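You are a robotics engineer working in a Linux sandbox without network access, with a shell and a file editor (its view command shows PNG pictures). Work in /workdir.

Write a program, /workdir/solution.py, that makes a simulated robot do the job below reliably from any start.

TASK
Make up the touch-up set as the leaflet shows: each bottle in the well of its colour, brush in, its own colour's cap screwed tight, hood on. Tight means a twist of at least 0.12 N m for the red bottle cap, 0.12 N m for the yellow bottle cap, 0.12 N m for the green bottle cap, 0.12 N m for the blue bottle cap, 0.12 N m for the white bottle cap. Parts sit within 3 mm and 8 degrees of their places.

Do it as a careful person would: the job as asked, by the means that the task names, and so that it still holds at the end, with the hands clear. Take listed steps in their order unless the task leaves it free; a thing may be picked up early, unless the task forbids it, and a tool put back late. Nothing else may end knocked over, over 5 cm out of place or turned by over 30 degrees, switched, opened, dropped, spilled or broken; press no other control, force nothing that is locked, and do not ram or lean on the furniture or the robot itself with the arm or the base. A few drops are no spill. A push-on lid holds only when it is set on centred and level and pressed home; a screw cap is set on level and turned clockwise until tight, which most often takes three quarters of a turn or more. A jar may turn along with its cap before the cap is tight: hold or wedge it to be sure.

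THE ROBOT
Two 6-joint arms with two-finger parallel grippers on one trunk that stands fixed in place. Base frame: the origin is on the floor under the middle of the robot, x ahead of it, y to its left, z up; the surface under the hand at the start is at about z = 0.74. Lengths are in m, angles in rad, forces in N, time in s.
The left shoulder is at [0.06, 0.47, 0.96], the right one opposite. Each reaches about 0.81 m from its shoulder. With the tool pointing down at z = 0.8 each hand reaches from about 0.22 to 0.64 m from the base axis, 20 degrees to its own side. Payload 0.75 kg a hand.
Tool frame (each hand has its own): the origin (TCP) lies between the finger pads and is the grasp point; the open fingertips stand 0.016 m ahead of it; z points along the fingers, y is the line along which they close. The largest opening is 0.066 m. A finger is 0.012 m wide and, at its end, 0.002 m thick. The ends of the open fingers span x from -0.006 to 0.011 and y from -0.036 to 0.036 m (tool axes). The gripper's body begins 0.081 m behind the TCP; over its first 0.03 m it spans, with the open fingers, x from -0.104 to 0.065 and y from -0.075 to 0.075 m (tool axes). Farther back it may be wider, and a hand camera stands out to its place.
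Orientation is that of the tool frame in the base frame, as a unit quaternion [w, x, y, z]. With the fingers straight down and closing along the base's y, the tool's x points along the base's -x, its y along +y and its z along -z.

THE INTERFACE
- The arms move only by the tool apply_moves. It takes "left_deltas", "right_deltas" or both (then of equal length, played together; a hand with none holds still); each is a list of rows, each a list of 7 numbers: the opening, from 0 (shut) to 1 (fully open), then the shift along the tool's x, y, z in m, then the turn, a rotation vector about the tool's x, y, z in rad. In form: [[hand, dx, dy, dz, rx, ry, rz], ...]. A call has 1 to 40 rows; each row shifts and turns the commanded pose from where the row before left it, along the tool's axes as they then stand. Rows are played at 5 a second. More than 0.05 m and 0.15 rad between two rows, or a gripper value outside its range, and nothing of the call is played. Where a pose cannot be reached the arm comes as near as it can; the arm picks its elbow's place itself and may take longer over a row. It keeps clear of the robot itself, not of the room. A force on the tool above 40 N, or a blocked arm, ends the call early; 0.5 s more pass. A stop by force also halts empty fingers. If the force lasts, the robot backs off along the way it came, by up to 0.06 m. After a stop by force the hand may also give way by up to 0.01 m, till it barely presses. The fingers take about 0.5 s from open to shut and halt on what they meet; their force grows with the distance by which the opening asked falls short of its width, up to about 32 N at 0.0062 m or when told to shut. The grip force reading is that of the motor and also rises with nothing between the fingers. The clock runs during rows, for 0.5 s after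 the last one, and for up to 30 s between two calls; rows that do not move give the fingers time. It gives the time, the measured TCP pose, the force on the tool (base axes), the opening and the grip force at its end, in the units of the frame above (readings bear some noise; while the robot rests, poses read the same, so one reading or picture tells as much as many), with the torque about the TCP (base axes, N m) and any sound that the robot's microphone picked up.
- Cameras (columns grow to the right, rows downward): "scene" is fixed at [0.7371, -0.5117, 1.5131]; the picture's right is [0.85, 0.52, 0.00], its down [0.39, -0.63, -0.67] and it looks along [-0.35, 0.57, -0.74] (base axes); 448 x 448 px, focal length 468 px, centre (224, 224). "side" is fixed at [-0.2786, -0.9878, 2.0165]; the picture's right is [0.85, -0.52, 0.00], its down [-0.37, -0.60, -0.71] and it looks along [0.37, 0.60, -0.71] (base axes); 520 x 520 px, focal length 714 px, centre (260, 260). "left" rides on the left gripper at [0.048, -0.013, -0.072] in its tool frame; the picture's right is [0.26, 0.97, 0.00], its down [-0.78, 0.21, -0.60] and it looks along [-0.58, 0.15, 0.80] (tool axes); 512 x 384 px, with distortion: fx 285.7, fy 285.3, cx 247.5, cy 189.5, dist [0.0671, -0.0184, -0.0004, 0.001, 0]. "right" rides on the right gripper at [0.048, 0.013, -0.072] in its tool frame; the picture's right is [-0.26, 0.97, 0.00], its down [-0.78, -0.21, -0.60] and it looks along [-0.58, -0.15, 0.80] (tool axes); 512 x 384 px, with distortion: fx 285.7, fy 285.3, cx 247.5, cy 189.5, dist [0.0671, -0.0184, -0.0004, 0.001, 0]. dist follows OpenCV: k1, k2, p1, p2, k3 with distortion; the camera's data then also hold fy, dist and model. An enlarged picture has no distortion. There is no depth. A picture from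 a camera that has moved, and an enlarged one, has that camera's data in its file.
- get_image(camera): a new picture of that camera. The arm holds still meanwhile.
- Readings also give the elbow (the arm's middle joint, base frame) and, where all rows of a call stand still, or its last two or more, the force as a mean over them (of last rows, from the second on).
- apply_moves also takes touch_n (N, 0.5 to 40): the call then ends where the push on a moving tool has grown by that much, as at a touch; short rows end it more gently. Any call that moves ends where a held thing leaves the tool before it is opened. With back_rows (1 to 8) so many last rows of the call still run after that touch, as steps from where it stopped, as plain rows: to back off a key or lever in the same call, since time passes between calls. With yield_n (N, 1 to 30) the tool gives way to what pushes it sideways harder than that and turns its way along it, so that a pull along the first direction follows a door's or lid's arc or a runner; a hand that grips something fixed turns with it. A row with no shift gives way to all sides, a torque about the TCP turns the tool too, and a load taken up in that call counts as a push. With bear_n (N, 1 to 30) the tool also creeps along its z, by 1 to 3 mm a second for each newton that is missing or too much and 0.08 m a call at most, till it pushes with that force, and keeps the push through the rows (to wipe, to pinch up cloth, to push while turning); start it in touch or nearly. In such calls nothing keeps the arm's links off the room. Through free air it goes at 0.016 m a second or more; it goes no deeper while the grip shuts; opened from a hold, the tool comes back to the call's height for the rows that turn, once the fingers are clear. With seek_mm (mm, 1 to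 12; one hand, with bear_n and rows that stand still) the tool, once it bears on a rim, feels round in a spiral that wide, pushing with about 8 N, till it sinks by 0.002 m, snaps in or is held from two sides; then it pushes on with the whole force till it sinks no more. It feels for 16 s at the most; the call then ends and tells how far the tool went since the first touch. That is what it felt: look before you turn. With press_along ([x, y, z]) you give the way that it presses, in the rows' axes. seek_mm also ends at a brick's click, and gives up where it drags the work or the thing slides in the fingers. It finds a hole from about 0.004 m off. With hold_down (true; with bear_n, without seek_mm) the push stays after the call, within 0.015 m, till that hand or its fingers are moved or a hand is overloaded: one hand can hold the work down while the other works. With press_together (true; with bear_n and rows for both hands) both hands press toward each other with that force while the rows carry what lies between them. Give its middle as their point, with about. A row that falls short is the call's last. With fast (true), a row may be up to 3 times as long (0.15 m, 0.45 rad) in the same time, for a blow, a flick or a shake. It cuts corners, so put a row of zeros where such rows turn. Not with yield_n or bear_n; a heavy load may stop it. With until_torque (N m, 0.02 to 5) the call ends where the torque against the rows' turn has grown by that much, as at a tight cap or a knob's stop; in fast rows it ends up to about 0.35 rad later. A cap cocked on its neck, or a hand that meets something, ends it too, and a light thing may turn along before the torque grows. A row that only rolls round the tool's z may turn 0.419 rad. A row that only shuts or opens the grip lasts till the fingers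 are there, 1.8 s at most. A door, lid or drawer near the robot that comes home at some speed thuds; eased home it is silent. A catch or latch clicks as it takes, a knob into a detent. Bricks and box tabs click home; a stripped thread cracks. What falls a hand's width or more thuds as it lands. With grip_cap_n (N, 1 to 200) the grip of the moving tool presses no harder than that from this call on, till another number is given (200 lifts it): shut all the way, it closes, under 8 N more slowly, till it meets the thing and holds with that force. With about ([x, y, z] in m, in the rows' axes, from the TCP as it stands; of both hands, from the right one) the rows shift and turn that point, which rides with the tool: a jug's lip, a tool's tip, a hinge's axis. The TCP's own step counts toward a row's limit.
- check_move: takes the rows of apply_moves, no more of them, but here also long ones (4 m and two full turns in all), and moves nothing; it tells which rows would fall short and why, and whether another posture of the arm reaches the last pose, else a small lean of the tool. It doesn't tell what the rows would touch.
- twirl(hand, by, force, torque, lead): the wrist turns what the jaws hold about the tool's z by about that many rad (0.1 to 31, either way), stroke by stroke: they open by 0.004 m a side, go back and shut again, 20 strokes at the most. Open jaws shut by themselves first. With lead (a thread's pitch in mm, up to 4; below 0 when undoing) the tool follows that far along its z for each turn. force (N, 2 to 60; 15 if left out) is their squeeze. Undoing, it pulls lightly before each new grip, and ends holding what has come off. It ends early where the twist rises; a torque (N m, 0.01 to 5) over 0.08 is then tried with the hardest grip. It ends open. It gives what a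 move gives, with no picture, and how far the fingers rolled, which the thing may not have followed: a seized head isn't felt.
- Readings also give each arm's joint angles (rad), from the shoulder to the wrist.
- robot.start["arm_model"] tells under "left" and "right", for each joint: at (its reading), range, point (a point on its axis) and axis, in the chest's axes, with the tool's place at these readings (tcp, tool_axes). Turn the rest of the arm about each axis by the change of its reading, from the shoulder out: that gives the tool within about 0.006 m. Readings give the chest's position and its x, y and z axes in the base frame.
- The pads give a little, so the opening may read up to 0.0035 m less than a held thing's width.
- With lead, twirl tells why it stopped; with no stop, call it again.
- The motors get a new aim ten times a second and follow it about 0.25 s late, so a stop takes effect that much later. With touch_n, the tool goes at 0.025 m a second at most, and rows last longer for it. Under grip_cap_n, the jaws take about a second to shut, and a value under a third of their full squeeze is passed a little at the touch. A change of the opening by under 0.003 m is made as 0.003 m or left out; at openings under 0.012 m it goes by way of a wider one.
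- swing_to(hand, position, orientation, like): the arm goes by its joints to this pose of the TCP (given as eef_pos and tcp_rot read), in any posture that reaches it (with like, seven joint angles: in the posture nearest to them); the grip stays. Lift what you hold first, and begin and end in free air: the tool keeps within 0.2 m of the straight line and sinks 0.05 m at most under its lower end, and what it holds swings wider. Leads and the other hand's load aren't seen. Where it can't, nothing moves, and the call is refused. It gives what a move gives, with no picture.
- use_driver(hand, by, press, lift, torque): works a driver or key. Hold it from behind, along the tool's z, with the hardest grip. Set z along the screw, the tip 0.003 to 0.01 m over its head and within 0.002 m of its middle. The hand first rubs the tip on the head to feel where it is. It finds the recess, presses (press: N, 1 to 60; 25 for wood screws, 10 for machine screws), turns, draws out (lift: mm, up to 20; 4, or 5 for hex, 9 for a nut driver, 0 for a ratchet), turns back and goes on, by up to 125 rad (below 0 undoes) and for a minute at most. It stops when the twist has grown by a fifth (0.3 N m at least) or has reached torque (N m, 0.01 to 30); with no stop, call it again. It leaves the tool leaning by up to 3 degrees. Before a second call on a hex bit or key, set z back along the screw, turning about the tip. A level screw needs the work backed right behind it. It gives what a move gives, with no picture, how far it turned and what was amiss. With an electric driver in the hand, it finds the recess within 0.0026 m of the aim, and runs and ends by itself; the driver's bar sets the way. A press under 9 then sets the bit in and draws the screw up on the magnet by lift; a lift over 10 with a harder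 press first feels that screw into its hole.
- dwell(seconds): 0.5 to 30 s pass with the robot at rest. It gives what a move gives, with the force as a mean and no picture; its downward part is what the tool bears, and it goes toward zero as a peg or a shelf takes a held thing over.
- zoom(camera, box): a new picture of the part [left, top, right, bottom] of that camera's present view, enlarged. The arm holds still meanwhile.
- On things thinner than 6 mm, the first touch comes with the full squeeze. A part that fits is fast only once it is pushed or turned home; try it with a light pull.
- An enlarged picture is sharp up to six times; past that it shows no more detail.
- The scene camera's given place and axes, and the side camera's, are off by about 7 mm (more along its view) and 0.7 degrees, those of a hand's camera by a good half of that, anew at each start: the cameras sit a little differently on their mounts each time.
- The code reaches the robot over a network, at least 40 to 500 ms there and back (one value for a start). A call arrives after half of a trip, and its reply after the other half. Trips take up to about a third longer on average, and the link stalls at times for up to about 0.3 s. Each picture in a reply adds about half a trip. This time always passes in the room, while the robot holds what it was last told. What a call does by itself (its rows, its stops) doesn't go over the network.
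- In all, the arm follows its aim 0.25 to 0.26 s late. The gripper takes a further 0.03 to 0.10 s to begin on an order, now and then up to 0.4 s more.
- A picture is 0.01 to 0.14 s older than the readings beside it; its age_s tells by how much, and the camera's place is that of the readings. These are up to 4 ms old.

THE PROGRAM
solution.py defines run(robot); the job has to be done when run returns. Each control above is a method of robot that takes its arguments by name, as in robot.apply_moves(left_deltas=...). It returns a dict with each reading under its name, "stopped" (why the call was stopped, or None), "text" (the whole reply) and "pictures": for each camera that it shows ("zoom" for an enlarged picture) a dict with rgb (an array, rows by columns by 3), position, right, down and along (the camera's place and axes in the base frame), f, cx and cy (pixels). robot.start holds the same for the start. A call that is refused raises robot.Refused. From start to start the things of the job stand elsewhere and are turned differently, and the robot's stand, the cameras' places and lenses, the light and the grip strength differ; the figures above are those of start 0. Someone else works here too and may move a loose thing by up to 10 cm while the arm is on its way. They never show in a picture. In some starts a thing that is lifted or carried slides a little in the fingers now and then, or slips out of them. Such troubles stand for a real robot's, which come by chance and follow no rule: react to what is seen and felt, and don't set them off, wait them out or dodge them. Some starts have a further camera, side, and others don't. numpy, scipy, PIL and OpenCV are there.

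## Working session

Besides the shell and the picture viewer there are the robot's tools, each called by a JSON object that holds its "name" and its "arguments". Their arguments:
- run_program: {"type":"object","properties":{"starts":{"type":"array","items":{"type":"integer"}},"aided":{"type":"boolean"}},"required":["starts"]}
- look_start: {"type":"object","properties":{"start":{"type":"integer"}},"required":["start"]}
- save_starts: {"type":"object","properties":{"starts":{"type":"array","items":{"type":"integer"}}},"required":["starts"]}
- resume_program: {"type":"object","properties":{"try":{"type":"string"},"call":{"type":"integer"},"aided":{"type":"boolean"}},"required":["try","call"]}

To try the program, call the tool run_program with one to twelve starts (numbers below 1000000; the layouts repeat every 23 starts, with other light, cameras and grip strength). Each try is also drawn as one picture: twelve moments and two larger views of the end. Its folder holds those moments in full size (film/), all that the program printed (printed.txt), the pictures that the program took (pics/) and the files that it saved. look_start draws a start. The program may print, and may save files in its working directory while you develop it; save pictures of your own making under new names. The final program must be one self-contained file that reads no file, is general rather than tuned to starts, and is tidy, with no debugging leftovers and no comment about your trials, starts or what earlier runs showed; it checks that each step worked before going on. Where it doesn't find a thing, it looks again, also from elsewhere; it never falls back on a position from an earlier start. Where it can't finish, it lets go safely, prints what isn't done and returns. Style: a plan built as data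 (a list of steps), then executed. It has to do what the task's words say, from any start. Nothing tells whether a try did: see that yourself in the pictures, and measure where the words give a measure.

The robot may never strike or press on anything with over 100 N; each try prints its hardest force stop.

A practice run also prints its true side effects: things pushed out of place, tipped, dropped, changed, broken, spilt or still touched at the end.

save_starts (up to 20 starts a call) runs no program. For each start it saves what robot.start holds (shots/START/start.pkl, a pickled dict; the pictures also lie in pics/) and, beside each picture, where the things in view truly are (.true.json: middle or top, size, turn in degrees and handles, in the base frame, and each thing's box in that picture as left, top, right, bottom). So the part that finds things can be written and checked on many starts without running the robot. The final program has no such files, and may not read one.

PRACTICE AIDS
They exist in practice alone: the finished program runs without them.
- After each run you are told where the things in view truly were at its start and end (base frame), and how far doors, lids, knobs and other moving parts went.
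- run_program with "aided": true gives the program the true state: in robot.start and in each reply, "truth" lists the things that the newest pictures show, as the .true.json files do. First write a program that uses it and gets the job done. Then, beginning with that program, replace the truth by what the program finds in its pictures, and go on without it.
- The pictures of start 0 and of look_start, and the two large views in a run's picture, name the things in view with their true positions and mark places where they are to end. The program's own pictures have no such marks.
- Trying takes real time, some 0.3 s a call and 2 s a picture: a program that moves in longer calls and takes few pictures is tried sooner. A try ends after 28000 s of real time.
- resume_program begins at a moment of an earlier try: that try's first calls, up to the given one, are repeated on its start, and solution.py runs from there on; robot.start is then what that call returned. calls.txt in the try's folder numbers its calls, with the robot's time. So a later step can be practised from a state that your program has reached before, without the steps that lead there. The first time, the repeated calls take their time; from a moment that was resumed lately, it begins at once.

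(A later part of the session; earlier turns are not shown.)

```bash
cd /workdir; mkdir -p tools view; cat > tools/truth.py <<'E'
import json,sys
def truth(s):
    best=None
    out={}
    for c in ['scene','left','right','side']:
        try: d=json.load(open(f'/workdir/shots/{s}/pics/000_{c}.true.json'))
        except FileNotFoundError: continue
        for t in d['things']:
            out[(t['name'],tuple(t['centre']))]=t
    return list(out.values())
if __name__=='__main__':
    for s in range(int(sys.argv[1]),int(sys.argv[2])):
        print('start',s)
        for t in sorted(truth(s),key=lambda t:t['name'][-4:]+t['name']):
            print('  ',t['name'].ljust(24),t['centre'],t['size'],t['yaw'],t['tilt'],t['foot_top_z'], {k:v for k,v in t.items() if k not in('name','centre','size','yaw','tilt','foot_top_z','box')})
E
python3 tools/truth.py 0 8
python3 - <<'E'
from PIL import Image
import glob
for k in range(0,24,6):
    W=Image.new('RGB',(448*3,448*2))
    for i in range(6):
        W.paste(Image.open(f'/workdir/shots/{k+i}/pics/000_scene.png'),(448*(i%3),448*(i//3)))
    W.save(f'/workdir/view/scenes{k}.png')
E
```

```text
start 0
   blue bottle cap          [0.557, -0.258, 0.765] [0.026, 0.026, 0.027] 135.0 0 [0.752, 0.779] {}
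   green bottle cap         [0.385, -0.354, 0.753] [0.026, 0.026, 0.027] -12.0 90 [0.738, 0.768] {}
   red bottle cap           [0.492, -0.2, 0.765] [0.026, 0.026, 0.027] -3.0 0 [0.752, 0.779] {}
   white bottle cap         [0.343, -0.275, 0.765] [0.026, 0.026, 0.027] 76.0 0 [0.752, 0.779] {}
   yellow bottle cap        [0.33, 0.065, 0.765] [0.026, 0.026, 0.027] -80.0 0 [0.752, 0.779] {}
   clear hood               [0.57, 0.03, 0.801] [0.26, 0.056, 0.099] -90.0 0 [0.752, 0.851] {}
   brush insert             [0.365, -0.026, 0.76] [0.016, 0.016, 0.054] 1.0 90 [0.752, 0.768] {}
   brush insert             [0.38, 0.222, 0.76] [0.016, 0.016, 0.054] 52.0 90 [0.752, 0.768] {}
   brush insert             [0.305, -0.103, 0.76] [0.016, 0.016, 0.054] -63.0 90 [0.752, 0.768] {}
   brush insert             [0.352, -0.06, 0.76] [0.016, 0.016, 0.054] -4.0 90 [0.752, 0.768] {}
   brush insert             [0.514, -0.288, 0.76] [0.016, 0.016, 0.054] -89.0 90 [0.752, 0.768] {}
   blue touch-up bottle     [0.41, 0.274, 0.78] [0.03, 0.03, 0.057] -131.0 0 [0.752, 0.809] {}
   green touch-up bottle    [0.529, 0.274, 0.78] [0.03, 0.03, 0.057] 52.0 0 [0.752, 0.809] {}
   red touch-up bottle      [0.308, 0.19, 0.78] [0.03, 0.03, 0.057] 20.0 0 [0.752, 0.809] {}
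   white touch-up bottle    [0.405, 0.167, 0.78] [0.03, 0.03, 0.057] 46.0 0 [0.752, 0.809] {}
   yellow touch-up bottle   [0.501, 0.388, 0.78] [0.03, 0.03, 0.057] -88.0 0 [0.752, 0.809] {}
start 1
   blue bottle cap          [0.305, -0.083, 0.765] [0.026, 0.026, 0.027] -4.0 0 [0.752, 0.779] {}
   green bottle cap         [0.542, -0.129, 0.765] [0.026, 0.026, 0.027] -13.0 0 [0.752, 0.779] {}
   red bottle cap           [0.541, -0.267, 0.765] [0.026, 0.026, 0.027] -20.0 0 [0.752, 0.779] {}
   white bottle cap         [0.32, 0.006, 0.765] [0.026, 0.026, 0.027] 89.0 0 [0.752, 0.779] {}
   yellow bottle cap        [0.533, -0.187, 0.765] [0.026, 0.026, 0.027] 146.0 0 [0.752, 0.779] {}
   clear hood               [0.57, 0.08, 0.801] [0.26, 0.056, 0.099] -90.0 0 [0.752, 0.851] {}
   brush insert             [0.412, 0.357, 0.76] [0.016, 0.016, 0.054] 59.0 90 [0.752, 0.768] {}
   brush insert             [0.289, 0.072, 0.755] [0.016, 0.016, 0.054] -103.0 108 [0.738, 0.773] {}
   brush insert             [0.442, -0.092, 0.76] [0.016, 0.016, 0.054] 124.0 90 [0.752, 0.768] {}
   brush insert             [0.523, -0.089, 0.76] [0.016, 0.016, 0.054] 122.0 90 [0.752, 0.768] {}
   brush insert             [0.343, 0.197, 0.76] [0.016, 0.016, 0.054] 151.0 90 [0.752, 0.768] {}
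   blue touch-up bottle     [0.512, 0.39, 0.78] [0.03, 0.03, 0.057] 36.0 0 [0.752, 0.809] {}
   green touch-up bottle    [0.584, 0.346, 0.78] [0.03, 0.03, 0.057] 100.0 0 [0.752, 0.809] {}
   red touch-up bottle      [0.309, 0.334, 0.78] [0.03, 0.03, 0.057] 152.0 0 [0.752, 0.809] {}
   white touch-up bottle    [0.286, 0.233, 0.78] [0.03, 0.03, 0.057] 8.0 0 [0.752, 0.809] {}
   yellow touch-up bottle   [0.396, 0.234, 0.78] [0.03, 0.03, 0.057] 54.0 0 [0.752, 0.809] {}
start 2
   blue bottle cap          [0.58, -0.288, 0.765] [0.026, 0.026, 0.027] -22.0 0 [0.752, 0.779] {}
   green bottle cap         [0.365, -0.25, 0.765] [0.026, 0.026, 0.027] 125.0 0 [0.752, 0.779] {}
   red bottle cap           [0.51, -0.35, 0.753] [0.026, 0.026, 0.027] -1.0 90 [0.736, 0.769] {}
   white bottle cap         [0.446, -0.25, 0.765] [0.026, 0.026, 0.027] -41.0 0 [0.752, 0.779] {}
   yellow bottle cap        [0.356, -0.205, 0.765] [0.026, 0.026, 0.027] -95.0 0 [0.752, 0.779] {}
   clear hood               [0.619, 0.019, 0.801] [0.26, 0.056, 0.099] 91.0 0 [0.752, 0.851] {}
   brush insert             [0.552, 0.481, 0.748] [0.016, 0.016, 0.054] 168.0 90 [0.737, 0.759] {}
   brush insert             [0.451, -0.127, 0.76] [0.016, 0.016, 0.054] 164.0 90 [0.75, 0.769] {}
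   brush insert             [0.42, -0.141, 0.76] [0.016, 0.016, 0.054] -2.0 90 [0.75, 0.769] {}
   brush insert             [0.359, 0.306, 0.76] [0.016, 0.016, 0.054] 34.0 90 [0.75, 0.769] {}
   brush insert             [0.367, 0.039, 0.76] [0.016, 0.016, 0.054] -161.0 90 [0.75, 0.77] {}
   blue touch-up bottle     [0.591, 0.234, 0.78] [0.03, 0.03, 0.057] 167.0 0 [0.752, 0.809] {}
   green touch-up bottle    [0.381, 0.086, 0.78] [0.03, 0.03, 0.057] -115.0 0 [0.752, 0.809] {}
   red touch-up bottle      [0.434, 0.253, 0.78] [0.03, 0.03, 0.057] 26.0 0 [0.752, 0.809] {}
   white touch-up bottle    [0.642, 0.291, 0.78] [0.03, 0.03, 0.057] -50.0 0 [0.752, 0.809] {}
   yellow touch-up bottle   [0.561, 0.335, 0.78] [0.03, 0.03, 0.057] -118.0 0 [0.752, 0.809] {}
start 3
   blue bottle cap          [0.389, -0.218, 0.765] [0.026, 0.026, 0.027] 110.0 0 [0.752, 0.779] {}
   green bottle cap         [0.287, -0.055, 0.765] [0.026, 0.026, 0.027] 37.0 0 [0.752, 0.779] {}
   red bottle cap           [0.418, -0.011, 0.765] [0.026, 0.026, 0.027] 168.0 0 [0.752, 0.779] {}
   white bottle cap         [0.32, -0.145, 0.765] [0.026, 0.026, 0.027] 152.0 0 [0.752, 0.779] {}
   yellow bottle cap        [0.554, -0.213, 0.765] [0.026, 0.026, 0.027] 101.0 0 [0.752, 0.779] {}
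   clear hood               [0.57, 0.13, 0.801] [0.26, 0.056, 0.099] -90.0 0 [0.752, 0.851] {}
   brush insert             [0.58, 0.388, 0.76] [0.016, 0.016, 0.054] 38.0 90 [0.752, 0.768] {}
   brush insert             [0.324, 0.047, 0.76] [0.016, 0.016, 0.054] 86.0 90 [0.752, 0.768] {}
   brush insert             [0.523, -0.157, 0.76] [0.016, 0.016, 0.054] 40.0 90 [0.752, 0.768] {}
   brush insert             [0.33, -0.197, 0.76] [0.016, 0.016, 0.054] -155.0 90 [0.752, 0.768] {}
   brush insert             [0.53, 0.34, 0.76] [0.016, 0.016, 0.054] -100.0 90 [0.752, 0.768] {}
   blue touch-up bottle     [0.33, 0.319, 0.78] [0.03, 0.03, 0.057] 131.0 0 [0.752, 0.809] {}
   green touch-up bottle    [0.417, 0.455, 0.78] [0.03, 0.03, 0.057] 168.0 0 [0.752, 0.809] {}
   red touch-up bottle      [0.336, 0.391, 0.78] [0.03, 0.03, 0.057] 9.0 0 [0.752, 0.809] {}
   white touch-up bottle    [0.494, 0.477, 0.78] [0.03, 0.03, 0.057] -16.0 0 [0.752, 0.809] {}
   yellow touch-up bottle   [0.511, 0.391, 0.78] [0.03, 0.03, 0.057] -14.0 0 [0.752, 0.809] {}
start 4
   blue bottle cap          [0.526, -0.262, 0.765] [0.026, 0.026, 0.027] -102.0 0 [0.752, 0.779] {}
   green bottle cap         [0.306, -0.264, 0.765] [0.026, 0.026, 0.027] -67.0 0 [0.752, 0.779] {}
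   red bottle cap           [0.572, -0.258, 0.765] [0.026, 0.026, 0.027] 140.0 0 [0.752, 0.779] {}
   white bottle cap         [0.419, -0.271, 0.765] [0.026, 0.026, 0.027] 29.0 0 [0.752, 0.779] {}
   yellow bottle cap        [0.291, -0.131, 0.765] [0.026, 0.026, 0.027] 35.0 0 [0.752, 0.779] {}
   clear hood               [0.562, 0.063, 0.801] [0.26, 0.056, 0.099] -94.0 0 [0.752, 0.851] {}
   brush insert             [0.328, -0.021, 0.76] [0.016, 0.016, 0.054] -54.0 90 [0.752, 0.768] {}
   brush insert             [0.345, 0.21, 0.76] [0.016, 0.016, 0.054] 87.0 90 [0.752, 0.768] {}
   brush insert             [0.432, 0.139, 0.762] [0.016, 0.016, 0.054] -119.0 95 [0.752, 0.772] {}
   brush insert             [0.314, -0.214, 0.76] [0.016, 0.016, 0.054] 59.0 90 [0.752, 0.768] {}
   brush insert             [0.415, 0.192, 0.76] [0.016, 0.016, 0.054] 40.0 90 [0.752, 0.768] {}
   blue touch-up bottle     [0.342, 0.376, 0.78] [0.03, 0.03, 0.057] -22.0 0 [0.752, 0.809] {}
   green touch-up bottle    [0.462, 0.219, 0.78] [0.03, 0.03, 0.057] -47.0 0 [0.752, 0.809] {}
   red touch-up bottle      [0.353, 0.16, 0.78] [0.03, 0.03, 0.057] 28.0 0 [0.752, 0.809] {}
   white touch-up bottle    [0.286, 0.134, 0.78] [0.03, 0.03, 0.057] -123.0 0 [0.752, 0.809] {}
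   yellow touch-up bottle   [0.541, 0.229, 0.78] [0.03, 0.03, 0.057] -32.0 0 [0.752, 0.809] {}
start 5
   blue bottle cap          [0.536, -0.258, 0.753] [0.026, 0.026, 0.027] 0.0 90 [0.735, 0.771] {}
   green bottle cap         [0.453, -0.039, 0.765] [0.026, 0.026, 0.027] 154.0 0 [0.752, 0.779] {}
   red bottle cap           [0.457, -0.263, 0.753] [0.026, 0.026, 0.027] -180.0 90 [0.738, 0.768] {}
   white bottle cap         [0.406, -0.155, 0.765] [0.026, 0.026, 0.027] 30.0 0 [0.752, 0.779] {}
   yellow bottle cap        [0.36, -0.026, 0.765] [0.026, 0.026, 0.027] 38.0 0 [0.752, 0.779] {}
   clear hood               [0.62, 0.13, 0.801] [0.26, 0.056, 0.099] -90.0 0 [0.752, 0.851] {}
   brush insert             [0.457, 0.095, 0.76] [0.016, 0.016, 0.054] 119.0 90 [0.752, 0.768] {}
   brush insert             [0.379, 0.031, 0.76] [0.016, 0.016, 0.054] 149.0 90 [0.752, 0.768] {}
   brush insert             [0.613, 0.383, 0.76] [0.016, 0.016, 0.054] 43.0 90 [0.752, 0.768] {}
   brush insert             [0.371, 0.181, 0.76] [0.016, 0.016, 0.054] 130.0 90 [0.752, 0.768] {}
   brush insert             [0.614, -0.108, 0.76] [0.016, 0.016, 0.054] 89.0 90 [0.752, 0.768] {}
   blue touch-up bottle     [0.351, 0.129, 0.78] [0.03, 0.03, 0.057] -68.0 0 [0.752, 0.809] {}
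   green touch-up bottle    [0.379, 0.485, 0.78] [0.03, 0.03, 0.057] 119.0 0 [0.752, 0.809] {}
   red touch-up bottle      [0.547, 0.44, 0.78] [0.03, 0.03, 0.057] 33.0 0 [0.752, 0.809] {}
   white touch-up bottle    [0.391, 0.299, 0.78] [0.03, 0.03, 0.057] 58.0 0 [0.752, 0.809] {}
   yellow touch-up bottle   [0.563, 0.313, 0.78] [0.03, 0.03, 0.057] -3.0 0 [0.752, 0.809] {}
start 6
   blue bottle cap          [0.431, 0.042, 0.765] [0.026, 0.026, 0.027] -24.0 0 [0.752, 0.779] {}
   green bottle cap         [0.617, -0.146, 0.765] [0.026, 0.026, 0.027] 144.0 0 [0.752, 0.779] {}
   red bottle cap           [0.478, -0.184, 0.765] [0.026, 0.026, 0.027] 8.0 0 [0.752, 0.779] {}
   white bottle cap         [0.566, -0.326, 0.765] [0.026, 0.026, 0.027] -45.0 0 [0.752, 0.779] {}
   yellow bottle cap        [0.427, -0.117, 0.765] [0.026, 0.026, 0.027] 47.0 0 [0.752, 0.779] {}
   clear hood               [0.67, 0.03, 0.801] [0.26, 0.056, 0.099] -90.0 0 [0.752, 0.851] {}
   brush insert             [0.486, -0.116, 0.76] [0.016, 0.016, 0.054] -98.0 90 [0.752, 0.768] {}
   brush insert             [0.367, 0.268, 0.767] [0.016, 0.016, 0.054] -128.0 180 [0.74, 0.794] {}
   brush insert             [0.5, 0.153, 0.76] [0.016, 0.016, 0.054] 73.0 90 [0.752, 0.768] {}
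   brush insert             [0.521, -0.301, 0.76] [0.016, 0.016, 0.054] 32.0 90 [0.752, 0.768] {}
   brush insert             [0.602, -0.213, 0.76] [0.016, 0.016, 0.054] -35.0 90 [0.752, 0.768] {}
   blue touch-up bottle     [0.421, 0.369, 0.78] [0.03, 0.03, 0.057] -21.0 0 [0.752, 0.809] {}
   green touch-up bottle    [0.642, 0.308, 0.78] [0.03, 0.03, 0.057] -4.0 0 [0.752, 0.809] {}
   red touch-up bottle      [0.482, 0.292, 0.78] [0.03, 0.03, 0.057] 69.0 0 [0.752, 0.809] {}
   white touch-up bottle    [0.577, 0.371, 0.78] [0.03, 0.03, 0.057] -84.0 0 [0.752, 0.809] {}
   yellow touch-up bottle   [0.688, 0.23, 0.78] [0.03, 0.03, 0.057] 163.0 0 [0.752, 0.809] {}
start 7
   blue bottle cap          [0.52, -0.242, 0.765] [0.026, 0.026, 0.027] -51.0 0 [0.752, 0.779] {}
   green bottle cap         [0.321, 0.039, 0.765] [0.026, 0.026, 0.027] 16.0 0 [0.752, 0.779] {}
   red bottle cap           [0.348, -0.296, 0.765] [0.026, 0.026, 0.027] 10.0 0 [0.752, 0.779] {}
   white bottle cap         [0.327, -0.226, 0.765] [0.026, 0.026, 0.027] 94.0 0 [0.752, 0.779] {}
   yellow bottle cap        [0.435, -0.22, 0.765] [0.026, 0.026, 0.027] -155.0 0 [0.752, 0.779] {}
   clear hood               [0.57, 0.03, 0.801] [0.26, 0.056, 0.099] -90.0 0 [0.752, 0.851] {}
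   brush insert             [0.517, 0.362, 0.76] [0.016, 0.016, 0.054] 112.0 90 [0.75, 0.769] {}
   brush insert             [0.434, 0.059, 0.76] [0.016, 0.016, 0.054] 7.0 90 [0.75, 0.769] {}
   brush insert             [0.537, 0.271, 0.76] [0.016, 0.016, 0.054] -147.0 90 [0.75, 0.769] {}
   brush insert             [0.278, -0.095, 0.752] [0.016, 0.016, 0.054] 54.0 100 [0.738, 0.767] {}
   brush insert             [0.424, 0.162, 0.76] [0.016, 0.016, 0.054] 157.0 90 [0.75, 0.77] {}
   blue touch-up bottle     [0.454, 0.279, 0.78] [0.03, 0.03, 0.057] 158.0 0 [0.752, 0.809] {}
   green touch-up bottle    [0.57, 0.325, 0.78] [0.03, 0.03, 0.057] 128.0 0 [0.752, 0.809] {}
   red touch-up bottle      [0.418, 0.23, 0.78] [0.03, 0.03, 0.057] 0.0 0 [0.752, 0.809] {}
   white touch-up bottle    [0.329, 0.3, 0.78] [0.03, 0.03, 0.057] -147.0 0 [0.752, 0.809] {}
   yellow touch-up bottle   [0.291, 0.137, 0.78] [0.03, 0.03, 0.057] -105.0 0 [0.752, 0.809] {}
```

View /workdir/view/scenes0.png

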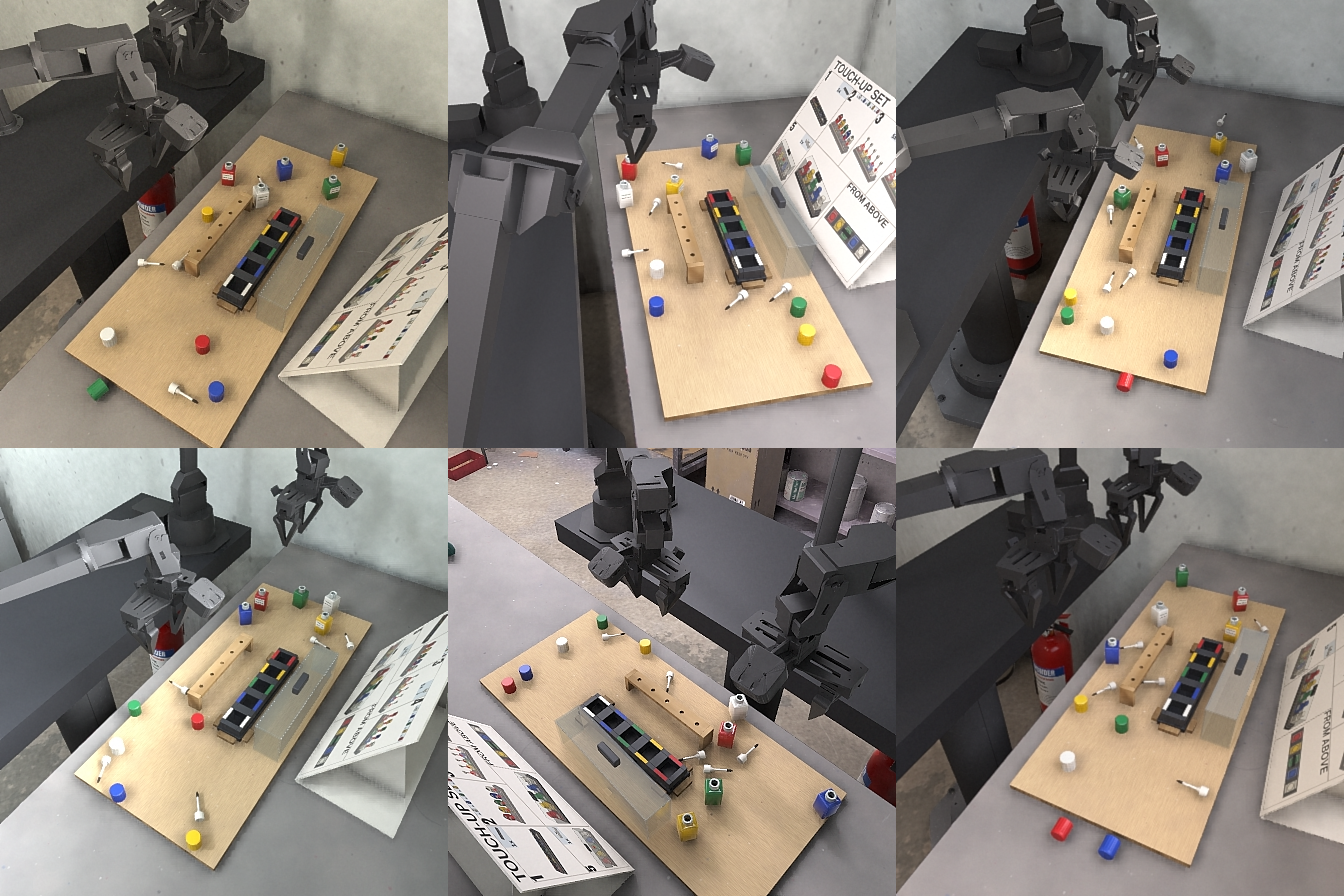

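View /workdir/view/scenes6.png

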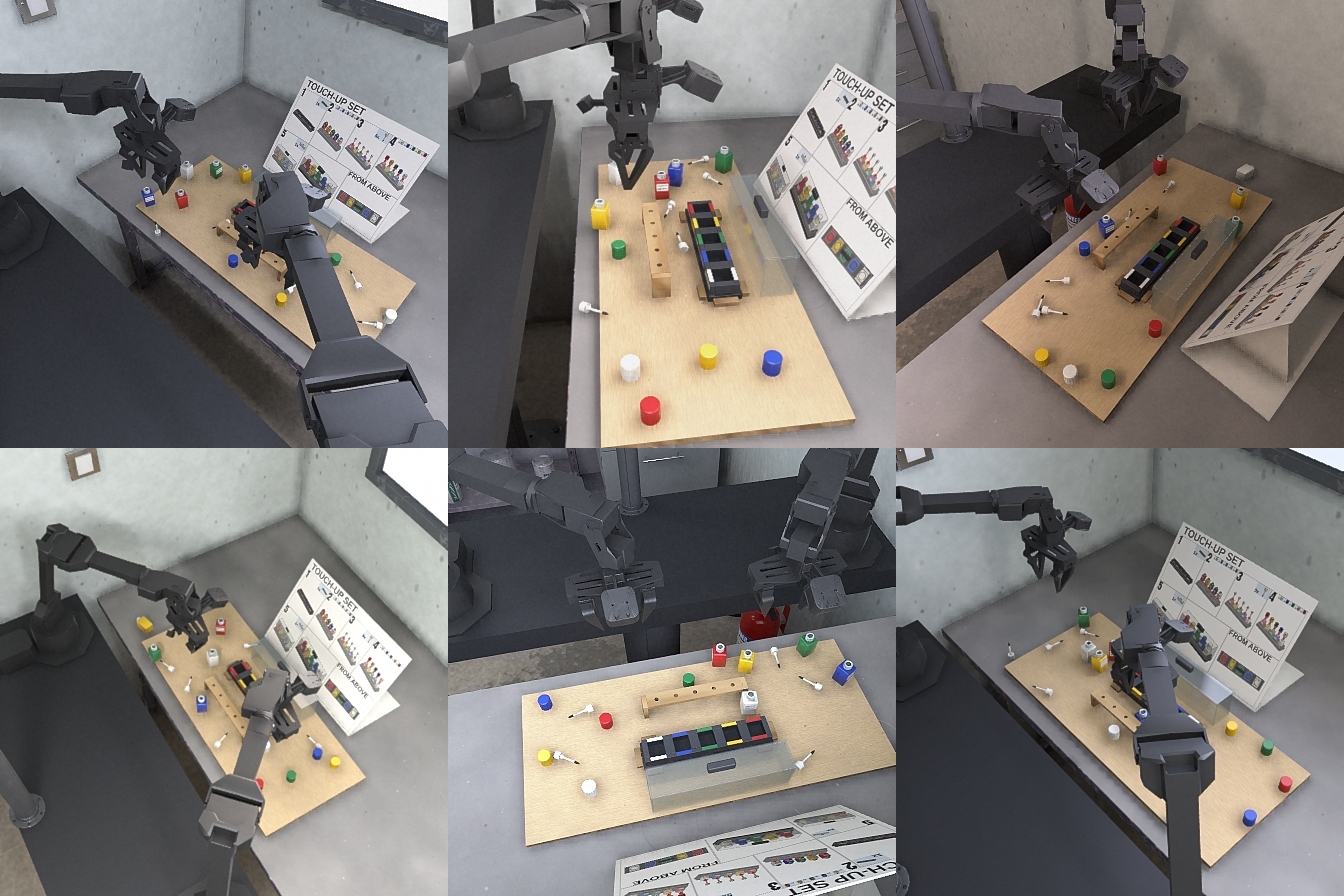

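View /workdir/view/scenes12.png

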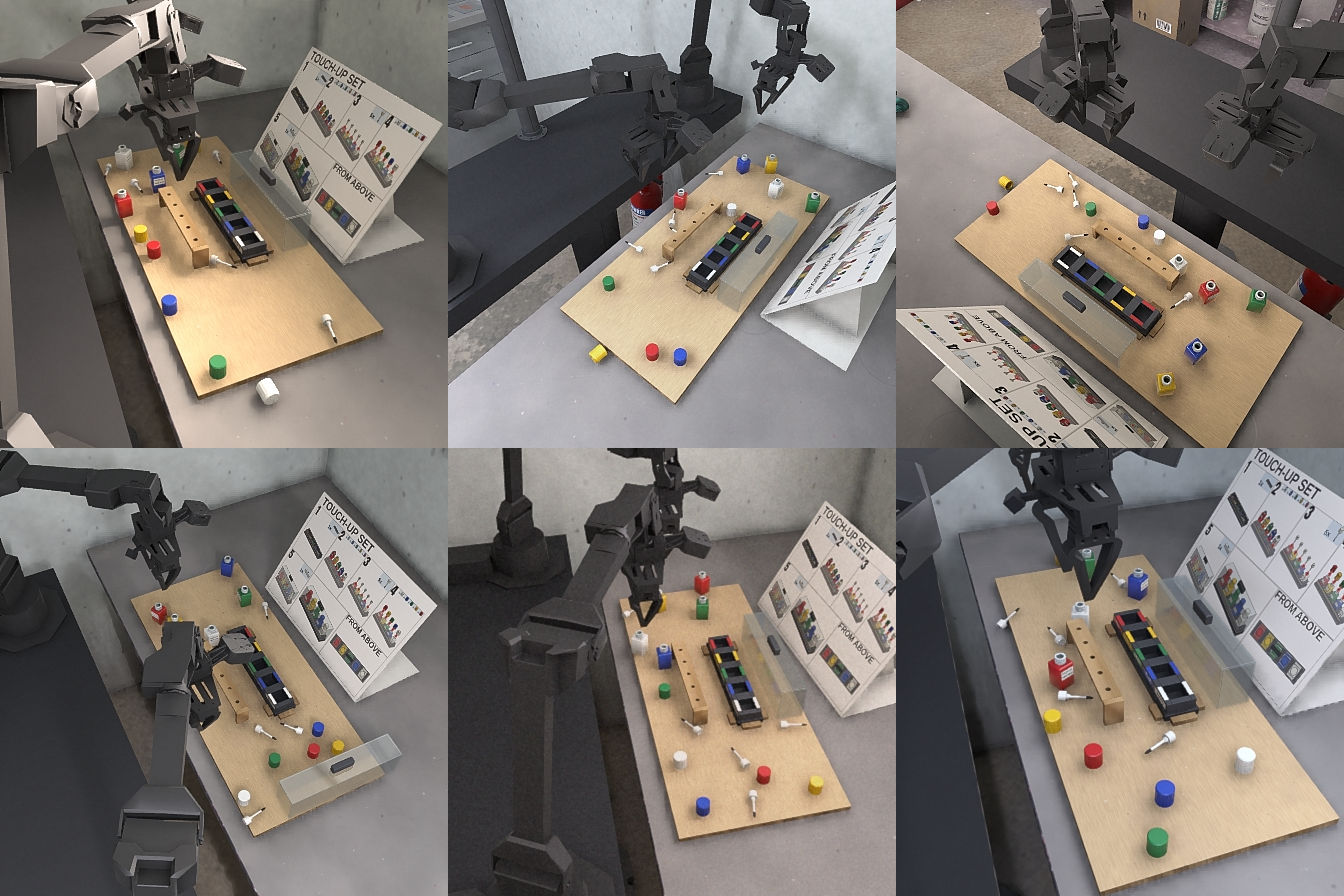

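View /workdir/view/scenes18.png

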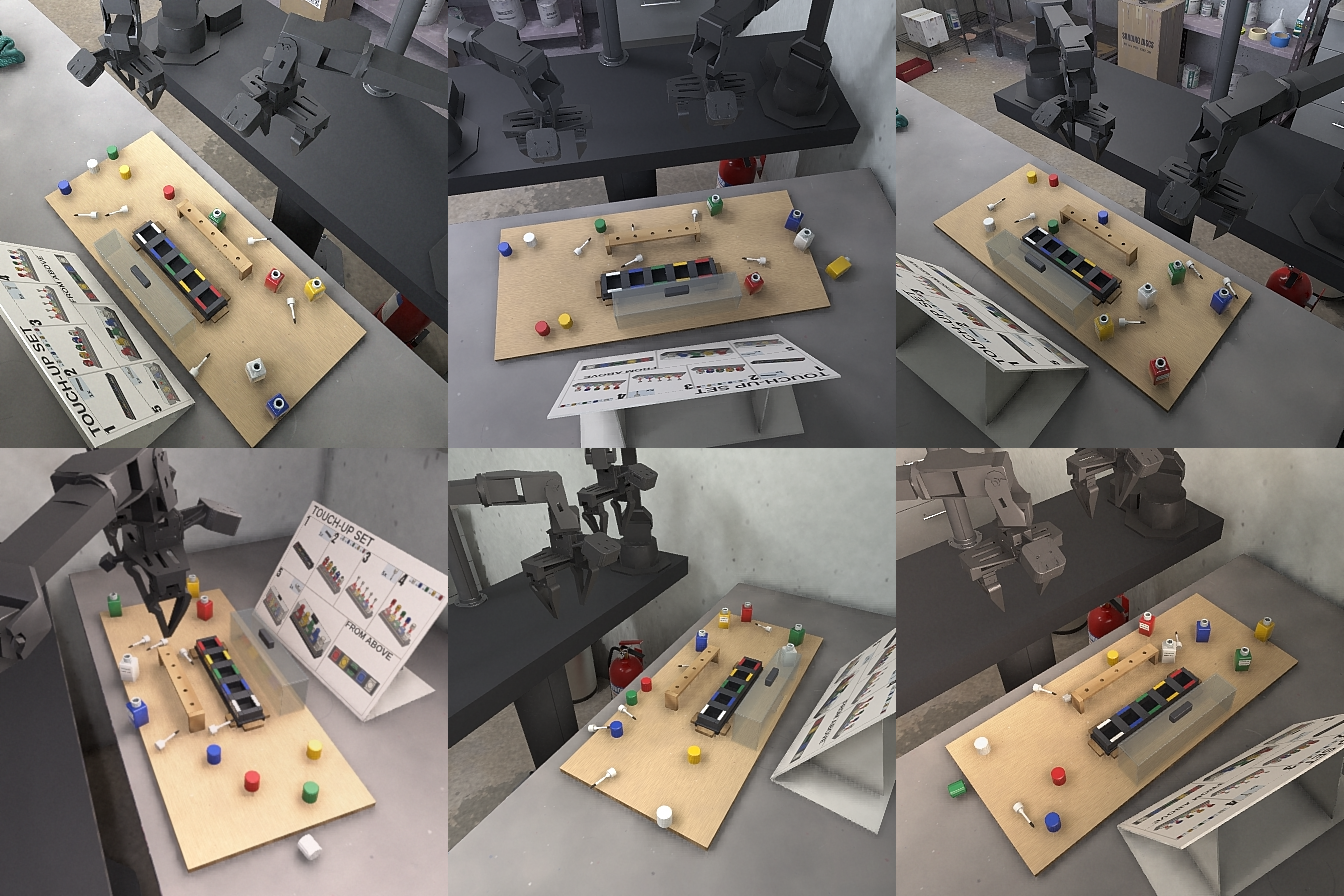

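```bash
cd /workdir; python3 - <<'E'
import sys; sys.path.insert(0,'tools')
from truth import truth
import numpy as np
for s in range(0,40):
    T=truth(s)
    h=[t for t in T if 'hood' in t['name']]
    print(s,len(T),'hood',h[0]['centre'] if h else None,h[0]['yaw'] if h else None,end=' | ')
    for t in T:
        n=t['name']
        odd=('cap' in n and (t['tilt']!=0 or abs(t['centre'][2]-0.765)>0.002)) or ('brush' in n and (t['tilt']!=90 or abs(t['centre'][2]-0.76)>0.0015)) or ('touch' in n and (t['tilt']!=0 or abs(t['centre'][2]-.78)>.002))
        if odd: print(n[:12],t['centre'],t['yaw'],t['tilt'],end='; ')
    print()
E
```

```text
0 16 hood [0.57, 0.03, 0.801] -90.0 | green bottle [0.385, -0.354, 0.753] -12.0 90; 
1 16 hood [0.57, 0.08, 0.801] -90.0 | brush insert [0.289, 0.072, 0.755] -103.0 108; 
2 16 hood [0.619, 0.019, 0.801] 91.0 | brush insert [0.552, 0.481, 0.748] 168.0 90; red bottle c [0.51, -0.35, 0.753] -1.0 90; 
3 16 hood [0.57, 0.13, 0.801] -90.0 | 
4 16 hood [0.562, 0.063, 0.801] -94.0 | brush insert [0.432, 0.139, 0.762] -119.0 95; 
5 16 hood [0.62, 0.13, 0.801] -90.0 | red bottle c [0.457, -0.263, 0.753] -180.0 90; blue bottle  [0.536, -0.258, 0.753] 0.0 90; 
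6 16 hood [0.67, 0.03, 0.801] -90.0 | brush insert [0.367, 0.268, 0.767] -128.0 180; 
7 16 hood [0.57, 0.03, 0.801] -90.0 | brush insert [0.278, -0.095, 0.752] 54.0 100; 
8 16 hood [0.57, 0.03, 0.801] -90.0 | white touch- [0.496, 0.453, 0.755] -101.0 90; 
9 16 hood [0.57, 0.03, 0.801] -90.0 | yellow touch [0.322, 0.447, 0.755] -74.0 90; 
10 16 hood [0.57, 0.03, 0.801] -90.0 | 
11 16 hood [0.57, 0.03, 0.801] -90.0 | brush insert [0.323, 0.414, 0.767] -165.0 180; 
12 16 hood [0.57, 0.03, 0.801] -90.0 | white bottle [0.38, -0.362, 0.753] -179.0 90; 
13 16 hood [0.57, 0.03, 0.801] -90.0 | yellow bottl [0.427, -0.351, 0.753] -5.0 90; 
14 16 hood [0.57, 0.03, 0.801] -90.0 | yellow bottl [0.416, -0.359, 0.753] 178.0 90; 
15 16 hood [0.545, -0.204, 0.801] 179.0 | 
16 16 hood [0.57, 0.03, 0.801] -90.0 | 
17 16 hood [0.57, 0.03, 0.801] -90.0 | yellow touch [0.439, 0.443, 0.755] 169.0 90; brush insert [0.287, 0.24, 0.755] -63.0 106; 
18 16 hood [0.57, 0.03, 0.801] -90.0 | 
19 16 hood [0.555, 0.057, 0.801] 90.0 | yellow touch [0.519, 0.442, 0.755] 89.0 90; 
20 16 hood [0.57, 0.03, 0.801] -90.0 | 
21 16 hood [0.57, 0.03, 0.801] -90.0 | brush insert [0.43, -0.09, 0.762] -83.0 95; white bottle [0.465, -0.362, 0.753] -169.0 90; 
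22 16 hood [0.67, 0.08, 0.801] -90.0 | brush insert [0.388, -0.157, 0.755] -75.0 107; 
23 16 hood [0.57, 0.03, 0.801] -90.0 | green bottle [0.385, -0.354, 0.753] -12.0 90; 
24 16 hood [0.57, 0.08, 0.801] -90.0 | brush insert [0.289, 0.072, 0.755] -103.0 108; 
25 16 hood [0.619, 0.019, 0.801] 91.0 | brush insert [0.552, 0.481, 0.748] 168.0 90; red bottle c [0.51, -0.35, 0.753] -1.0 90; 
26 16 hood [0.57, 0.13, 0.801] -90.0 | 
27 16 hood [0.562, 0.063, 0.801] -94.0 | brush insert [0.432, 0.138, 0.762] -119.0 95; 
28 16 hood [0.62, 0.13, 0.801] -90.0 | red bottle c [0.457, -0.263, 0.753] -180.0 90; blue bottle  [0.536, -0.258, 0.753] 0.0 90; 
29 16 hood [0.67, 0.03, 0.801] -90.0 | brush insert [0.367, 0.268, 0.767] -128.0 180; 
30 16 hood [0.57, 0.03, 0.801] -90.0 | brush insert [0.278, -0.095, 0.752] 54.0 100; 
31 16 hood [0.57, 0.03, 0.801] -90.0 | white touch- [0.496, 0.453, 0.755] -101.0 90; 
32 16 hood [0.57, 0.03, 0.801] -90.0 | yellow touch [0.323, 0.447, 0.755] -74.0 90; 
33 16 hood [0.57, 0.03, 0.801] -90.0 | 
34 16 hood [0.57, 0.03, 0.801] -90.0 | brush insert [0.323, 0.414, 0.767] -165.0 180; 
35 16 hood [0.57, 0.03, 0.801] -90.0 | white bottle [0.38, -0.362, 0.753] -179.0 90; 
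36 16 hood [0.57, 0.03, 0.801] -90.0 | yellow bottl [0.427, -0.351, 0.753] -5.0 90; 
37 16 hood [0.57, 0.03, 0.801] -90.0 | yellow bottl [0.416, -0.359, 0.753] 178.0 90; 
38 16 hood [0.545, -0.204, 0.801] 179.0 | 
39 16 hood [0.57, 0.03, 0.801] -90.0 | 
```

```bash
cd /workdir; cat > solution.py <<'E'
import numpy as np, time, os, sys
from scipy.spatial.transform import Rotation as Rot
def R(q): return Rot.from_quat([q[1],q[2],q[3],q[0]]).as_matrix()
def Q(M):
    q=Rot.from_matrix(M).as_quat(); return [float(q[3]),float(q[0]),float(q[1]),float(q[2])]
DOWN=np.diag([-1.,1,-1])
def rz(a): return Rot.from_euler('z',a,degrees=True).as_matrix()
def ry(a): return Rot.from_euler('y',a,degrees=True).as_matrix()
def run(robot):
    print(os.getcwd(), os.listdir('.'), sys.version, os.cpu_count())
    print([a for a in dir(robot) if not a.startswith('_')])
    t=time.time()
    r=robot.apply_moves(left_deltas=[[1,0,0,0,0,0,0]])
    print(time.time()-t, r.keys(), r['text'], list(r.get('pictures',{})))
    t=time.time()
    r=robot.get_image(camera='right')
    print(time.time()-t, r.keys(), r['text'], list(r['pictures']))
    t=time.time()
    r=robot.swing_to(hand='right',position=[0.45,-0.02,0.98],orientation=Q(ry(-25)@DOWN))
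    print(time.time()-t, r['text'])
    r=robot.get_image(camera='right')
    t=time.time()
    r=robot.zoom(camera='right',box=[100,40,400,340])
    print(time.time()-t, r['text'], {k:(v.shape if k=='rgb' else v) for k,v in r['pictures']['zoom'].items()})
    r=robot.zoom(camera='right',box=[200,40,450,240])
    print({k:(v.shape if k=='rgb' else v) for k,v in r['pictures']['zoom'].items()})
    r=robot.zoom(camera='right',box=[200,140,260,200])
    print({k:(v.shape if k=='rgb' else v) for k,v in r['pictures']['zoom'].items()})
    r=robot.zoom(camera='right',box=[0,0,512,384])
    print({k:(v.shape if k=='rgb' else v) for k,v in r['pictures']['zoom'].items()})
    r=robot.zoom(camera='scene',box=[160,160,360,360])
    print({k:(v.shape if k=='rgb' else v) for k,v in r['pictures']['zoom'].items()})
    r=robot.zoom(camera='side',box=[300,60,500,260])
    r=robot.check_move(right_deltas=[[1,-0.5,0,0,0,0,0]])
    print(r)
E
```

```text
(no output)
```

{"name": "run_program", "arguments": {"starts": [3]}}

```text
start 3: the program ran to its end; ended at 5 s after 11 calls; force stops 0; side effects: none; picture: runs/003_start3/film.png
truly, at the start (base frame, m): red touch-up bottle middle [0.336, 0.391, 0.78], turned 9.0 degrees; brush insert middle [0.58, 0.388, 0.76], turned 38.0 degrees; yellow touch-up bottle middle [0.511, 0.391, 0.78], turned -14.0 degrees; brush insert middle [0.324, 0.047, 0.76], turned 86.0 degrees; green touch-up bottle middle [0.417, 0.455, 0.78], turned 168.0 degrees; brush insert middle [0.523, -0.157, 0.76], turned 40.0 degrees; blue touch-up bottle middle [0.33, 0.319, 0.78], turned 131.0 degrees; brush insert middle [0.33, -0.197, 0.76], turned -155.0 degrees; white touch-up bottle middle [0.494, 0.477, 0.78], turned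 -16.0 degrees; brush insert middle [0.53, 0.34, 0.76], turned -100.0 degrees; clear hood middle [0.57, 0.13, 0.801], turned -90.0 degrees; red bottle cap middle [0.418, -0.011, 0.765], turned 168.0 degrees; yellow bottle cap middle [0.554, -0.213, 0.765], turned 101.0 degrees; green bottle cap middle [0.287, -0.055, 0.765], turned 37.0 degrees; blue bottle cap middle [0.389, -0.218, 0.765], turned 110.0 degrees; white bottle cap middle [0.32, -0.145, 0.765], turned 152.0 degrees
truly, at the end (base frame, m): red touch-up bottle middle [0.336, 0.391, 0.78], turned 9.0 degrees; brush insert middle [0.58, 0.388, 0.76], turned 38.0 degrees; yellow touch-up bottle middle [0.511, 0.391, 0.78], turned -14.0 degrees; brush insert middle [0.324, 0.047, 0.76], turned 86.0 degrees; green touch-up bottle middle [0.417, 0.455, 0.78], turned 168.0 degrees; brush insert middle [0.523, -0.157, 0.76], turned 40.0 degrees; blue touch-up bottle middle [0.33, 0.319, 0.78], turned 131.0 degrees; brush insert middle [0.33, -0.197, 0.76], turned -155.0 degrees; white touch-up bottle middle [0.494, 0.477, 0.78], turned -16.0 degrees; brush insert middle [0.53, 0.34, 0.76], turned -100.0 degrees; clear hood middle [0.57, 0.13, 0.801], turned -90.0 degrees; red bottle cap middle [0.418, -0.011, 0.765], turned 168.0 degrees; yellow bottle cap middle [0.554, -0.213, 0.765], turned 101.0 degrees; green bottle cap middle [0.287, -0.055, 0.765], turned 37.0 degrees; blue bottle cap middle [0.389, -0.218, 0.765], turned 110.0 degrees; white bottle cap middle [0.32, -0.145, 0.765], turned 152.0 degrees
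['stopped', 'text', 'taken', 'pictures']) taken ['right']
1.4659223556518555 t: 2.4
left_eef_pos: [0.4171, 0.3685, 1.0035]
left_tcp_rot: [-0.005, 0.0, 1.0, 0.0]
left_contact_force: [-0.1, -1.1, -1.4]
left_wrist_torque: [0.05, -0.09, -0.01]
left_finger_gap: 0.066
left_gripper_force: 0.1
left_joint angles: [0.276, 0.061, 0.0, 1.684, 0.003, 1.407, 0.274]
left_elbow: [0.135, 0.4492, 1.2561]
right_eef_pos: [0.4473, -0.0196, 0.9493]
right_tcp_rot: [0.195, -0.003, 0.981, -0.02]
right_contact_force: [7.1, 11.9, 1.2]
right_wrist_torque: [-0.09, 0.16, -0.08]
right_finger_gap: 0.066
right_gripper_force: 0.0
right_joint angles: [0.974, 0.782, 0.0, 0.778, -0.351, 1.396, 0.998]
right_elbow: [0.2021, -0.2598, 1.1309]
chest position: [0.0001, -0.0001, 0.96]
chest axes: [[1.0, 0.0, 0.0], [0.0, 1.0, 0.0], [0.0, 0.0, 1.0]]
0.6834812164306641 1.30 times; it has an f, cx and cy of its own {'position': array([ 0.3764, -0.0039,  0.9967]), 'right': array([0.2366, 0.9697, 0.0601]), 'down': array([ 0.482 , -0.1708,  0.8593]), 'along': array([ 0.8436, -0.1743, -0.5078]), 'f': 371.4, 'cx': 253.1, 'cy': 191.2, 'age_s': 0.029, 'rgb': (384, 512, 3)}
{'position': array([ 0.3764, -0.0039,  0.9968]), 'right': array([0.2365, 0.9697, 0.0601]), 'down': array([ 0.482 , -0.1708,  0.8593]), 'along': array([ 0.8436, -0.1743, -0.5078]), 'f': 555.8, 'cx': 110.9, 'cy': 285.9, 'age_s': 0.012, 'rgb': (384, 512, 3)}
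{'position': array([ 0.3764, -0.0039,  0.9968]), 'right': array([0.2365, 0.9697, 0.0602]), 'down': array([ 0.4819, -0.1708,  0.8594]), 'along': array([ 0.8437, -0.1742, -0.5077]), 'f': 1829.3, 'cx': 367.9, 'cy': 316.4, 'age_s': 0.026, 'rgb': (384, 512, 3)}
{'position': array([ 0.3764, -0.0039,  0.9969]), 'right': array([0.2365, 0.9697, 0.0602]), 'down': array([ 0.4819, -0.1709,  0.8594]), 'along': array([ 0.8437, -0.1742, -0.5077]), 'f': 292.6, 'cx': 251.9, 'cy': 189.4, 'age_s': 0.029, 'rgb': (384, 512, 3)}
{'position': array([ 0.7605, -0.4296,  1.4949]), 'right': array([0.8339, 0.5519, 0.    ]), 'down': array([ 0.4024, -0.6082, -0.6842]), 'along': array([-0.3776,  0.5706, -0.7293]), 'f': 989.9, 'cx': 143.4, 'cy': 143.4, 'age_s': 0.037, 'rgb': (448, 448, 3)}
{'stopped': None, 'text': 'right hand would fall short: row 1 (row 1: the arm is stretched; short by 0.46 m and 0.0 rad; no clear posture reaches the last pose from here)', 'right hand would fall short': 'row 1 (row 1: the arm is stretched; short by 0.46 m and 0.0 rad; no clear posture reaches the last pose from here)', 'pictures': {}}
```

```bash
cd /workdir; ls -R runs/003_start3; head -c 2500 runs/003_start3/printed.txt; cat runs/003_start3/calls.txt; cat > tools/mont.py <<'E'
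#!/usr/bin/env python3
"""mont.py out cols scale files..."""
import sys
from PIL import Image, ImageDraw
out,cols,scale=sys.argv[1],int(sys.argv[2]),float(sys.argv[3])
ims=[Image.open(f).convert('RGB') for f in sys.argv[4:]]
ims=[i.resize((int(i.width*scale),int(i.height*scale)),Image.LANCZOS) for i in ims]
w=max(i.width for i in ims);h=max(i.height for i in ims)
rows=(len(ims)+cols-1)//cols
W=Image.new('RGB',(w*cols,h*rows))
for k,i in enumerate(ims):
    d=ImageDraw.Draw(i); d.text((2,2),sys.argv[4+k].split('/')[-1][:-4],fill=(255,0,255))
    W.paste(i,(w*(k%cols),h*(k//cols)))
W.save(out)
E
chmod +x tools/mont.py; tools/mont.py view/a.png 3 1 $(ls runs/003_start3/pics/*.png | tail -7 | head -6)
```

```text
runs/003_start3:
calls.txt
film
film.png
pics
printed.txt
solution.py

runs/003_start3/film:
00_0s.png
01_0s.png
02_0s.png
03_0s.png
04_0s.png
05_0s.png
06_5s.png
07_5s.png
08_5s.png
09_5s.png
10_5s.png
11_5s.png

runs/003_start3/pics:
000_left.json
000_left.png
000_right.json
000_right.png
000_scene.json
000_scene.png
000_side.json
000_side.png
002_right.json
002_right.png
004_right.json
004_right.png
005_zoom.json
005_zoom.png
006_zoom.json
006_zoom.png
007_zoom.json
007_zoom.png
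008_zoom.json
008_zoom.png
009_zoom.json
009_zoom.png
010_zoom.json
010_zoom.png
/workdir/runs/003_start3 ['.link', 'solution.py', 'printed.txt', 'pics'] 3.13.15 (main, Aug  5 2026, 12:25:43) [GCC 15.3.0] 2
['Refused', 'start']
0.8477075099945068 dict_keys(['stopped', 'text', 't', 'left_eef_pos', 'left_tcp_rot', 'left_contact_force', 'left_mean force', 'left_wrist_torque', 'left_finger_gap', 'left_gripper_force', 'left_joint angles', 'left_elbow', 'right_eef_pos', 'right_tcp_rot', 'right_contact_force', 'right_mean force', 'right_wrist_torque', 'right_finger_gap', 'right_gripper_force', 'right_joint angles', 'right_elbow', "left joints allow a turn about the tool's z of", 'chest position', 'chest axes', 'pictures']) t: 0.8
left_eef_pos: [0.417, 0.3684, 1.0034]
left_tcp_rot: [-0.005, 0.0, 1.0, 0.0]
left_contact_force: [-1.5, 0.0, -1.0]
left_mean force: [-1.33, -0.24, -1.17]
left_wrist_torque: [0.03, -0.09, -0.03]
left_finger_gap: 0.066
left_gripper_force: 0.0
left_joint angles: [0.276, 0.061, 0.0, 1.684, 0.003, 1.405, 0.274]
left_elbow: [0.135, 0.4492, 1.2561]
right_eef_pos: [0.3531, -0.0073, 0.9678]
right_tcp_rot: [-0.003, -0.001, 1.0, -0.007]
right_contact_force: [-1.0, -1.4, 0.0]
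right_mean force: [-0.15, -0.37, -0.1]
right_wrist_torque: [0.06, 0.02, 0.01]
right_finger_gap: 0.066
right_gripper_force: 0.1
right_joint angles: [1.005, 0.778, 0.0, 0.672, 0.0, 1.705, 1.004]
right_elbow: [0.1949, -0.256, 1.1321]
left joints allow a turn about the tool's z of: [3.316, -2.793]
chest position: [0.0001, -0.0001, 0.96]
chest axes: [[1.0, 0.0, 0.0], [0.0, 1.0, 0.0], [0.0, 0.0, 1.0]] []
0.8395445346832275 dict_keys(['stopped', 'text', 'taken', 'pictures']) taken ['right']
1.4659223556518555 t: 2.4
left_eef_pos: [0.4171, 0.3685, 1.0035]
left_tcp_rot: [-0.005, 0.0, 1.0, 0.0]
left_contact_force: [-0.1, -1.1, -1.4]
left_wrist_torque: [0.05, -0.09, -0.01]
left_finger_gap: 0.066
left_gripper_force: 0.1
left_joint angles: [0.276, 0.061, 0.0, 1.684, 0.003, 1.407, 0.274]
left_elbow: [0.135, 0.4492, 1.2561]
right_eef_pos: [0.4473, -0.0196, 0.9493]
right_tcp_rot: [0.195, -0.003, 0.981, -0.02]
right_contact_force: [7.1, 11.9, 1.2]
right_wrist_torque: [-0.09, 0.16, -0.08]
right_finger_gap: 0.066
right_gripper_force: 0.0
right_joint angles: [0.974, 0.782, 0.0, 0.778, -0.351, 1.396, 0.998]
right_elbow: [0.2021, -0.2598, 1.1309]
chest position: [0.0001, -0.0001, 0.96]
chest axes: [[1.0, 0.0, 0.0], [0.0, 1.0, 0.0], [0.0, 0.0, 1.0]]
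0.6834812164306641 1.30 times; it has an f, cx and cy of its own {'position': array([ 0.3764, -0.0039,  0.9967]), 'right': array([0.21 0.8 s apply_moves
2 1.0 s get_image
3 2.4 s swing_to
4 2.5 s get_image
5 2.8 s zoom
6 3.0 s zoom
7 3.3 s zoom
8 3.6 s zoom
9 3.9 s zoom
10 4.2 s zoom
11 4.5 s check_move
```

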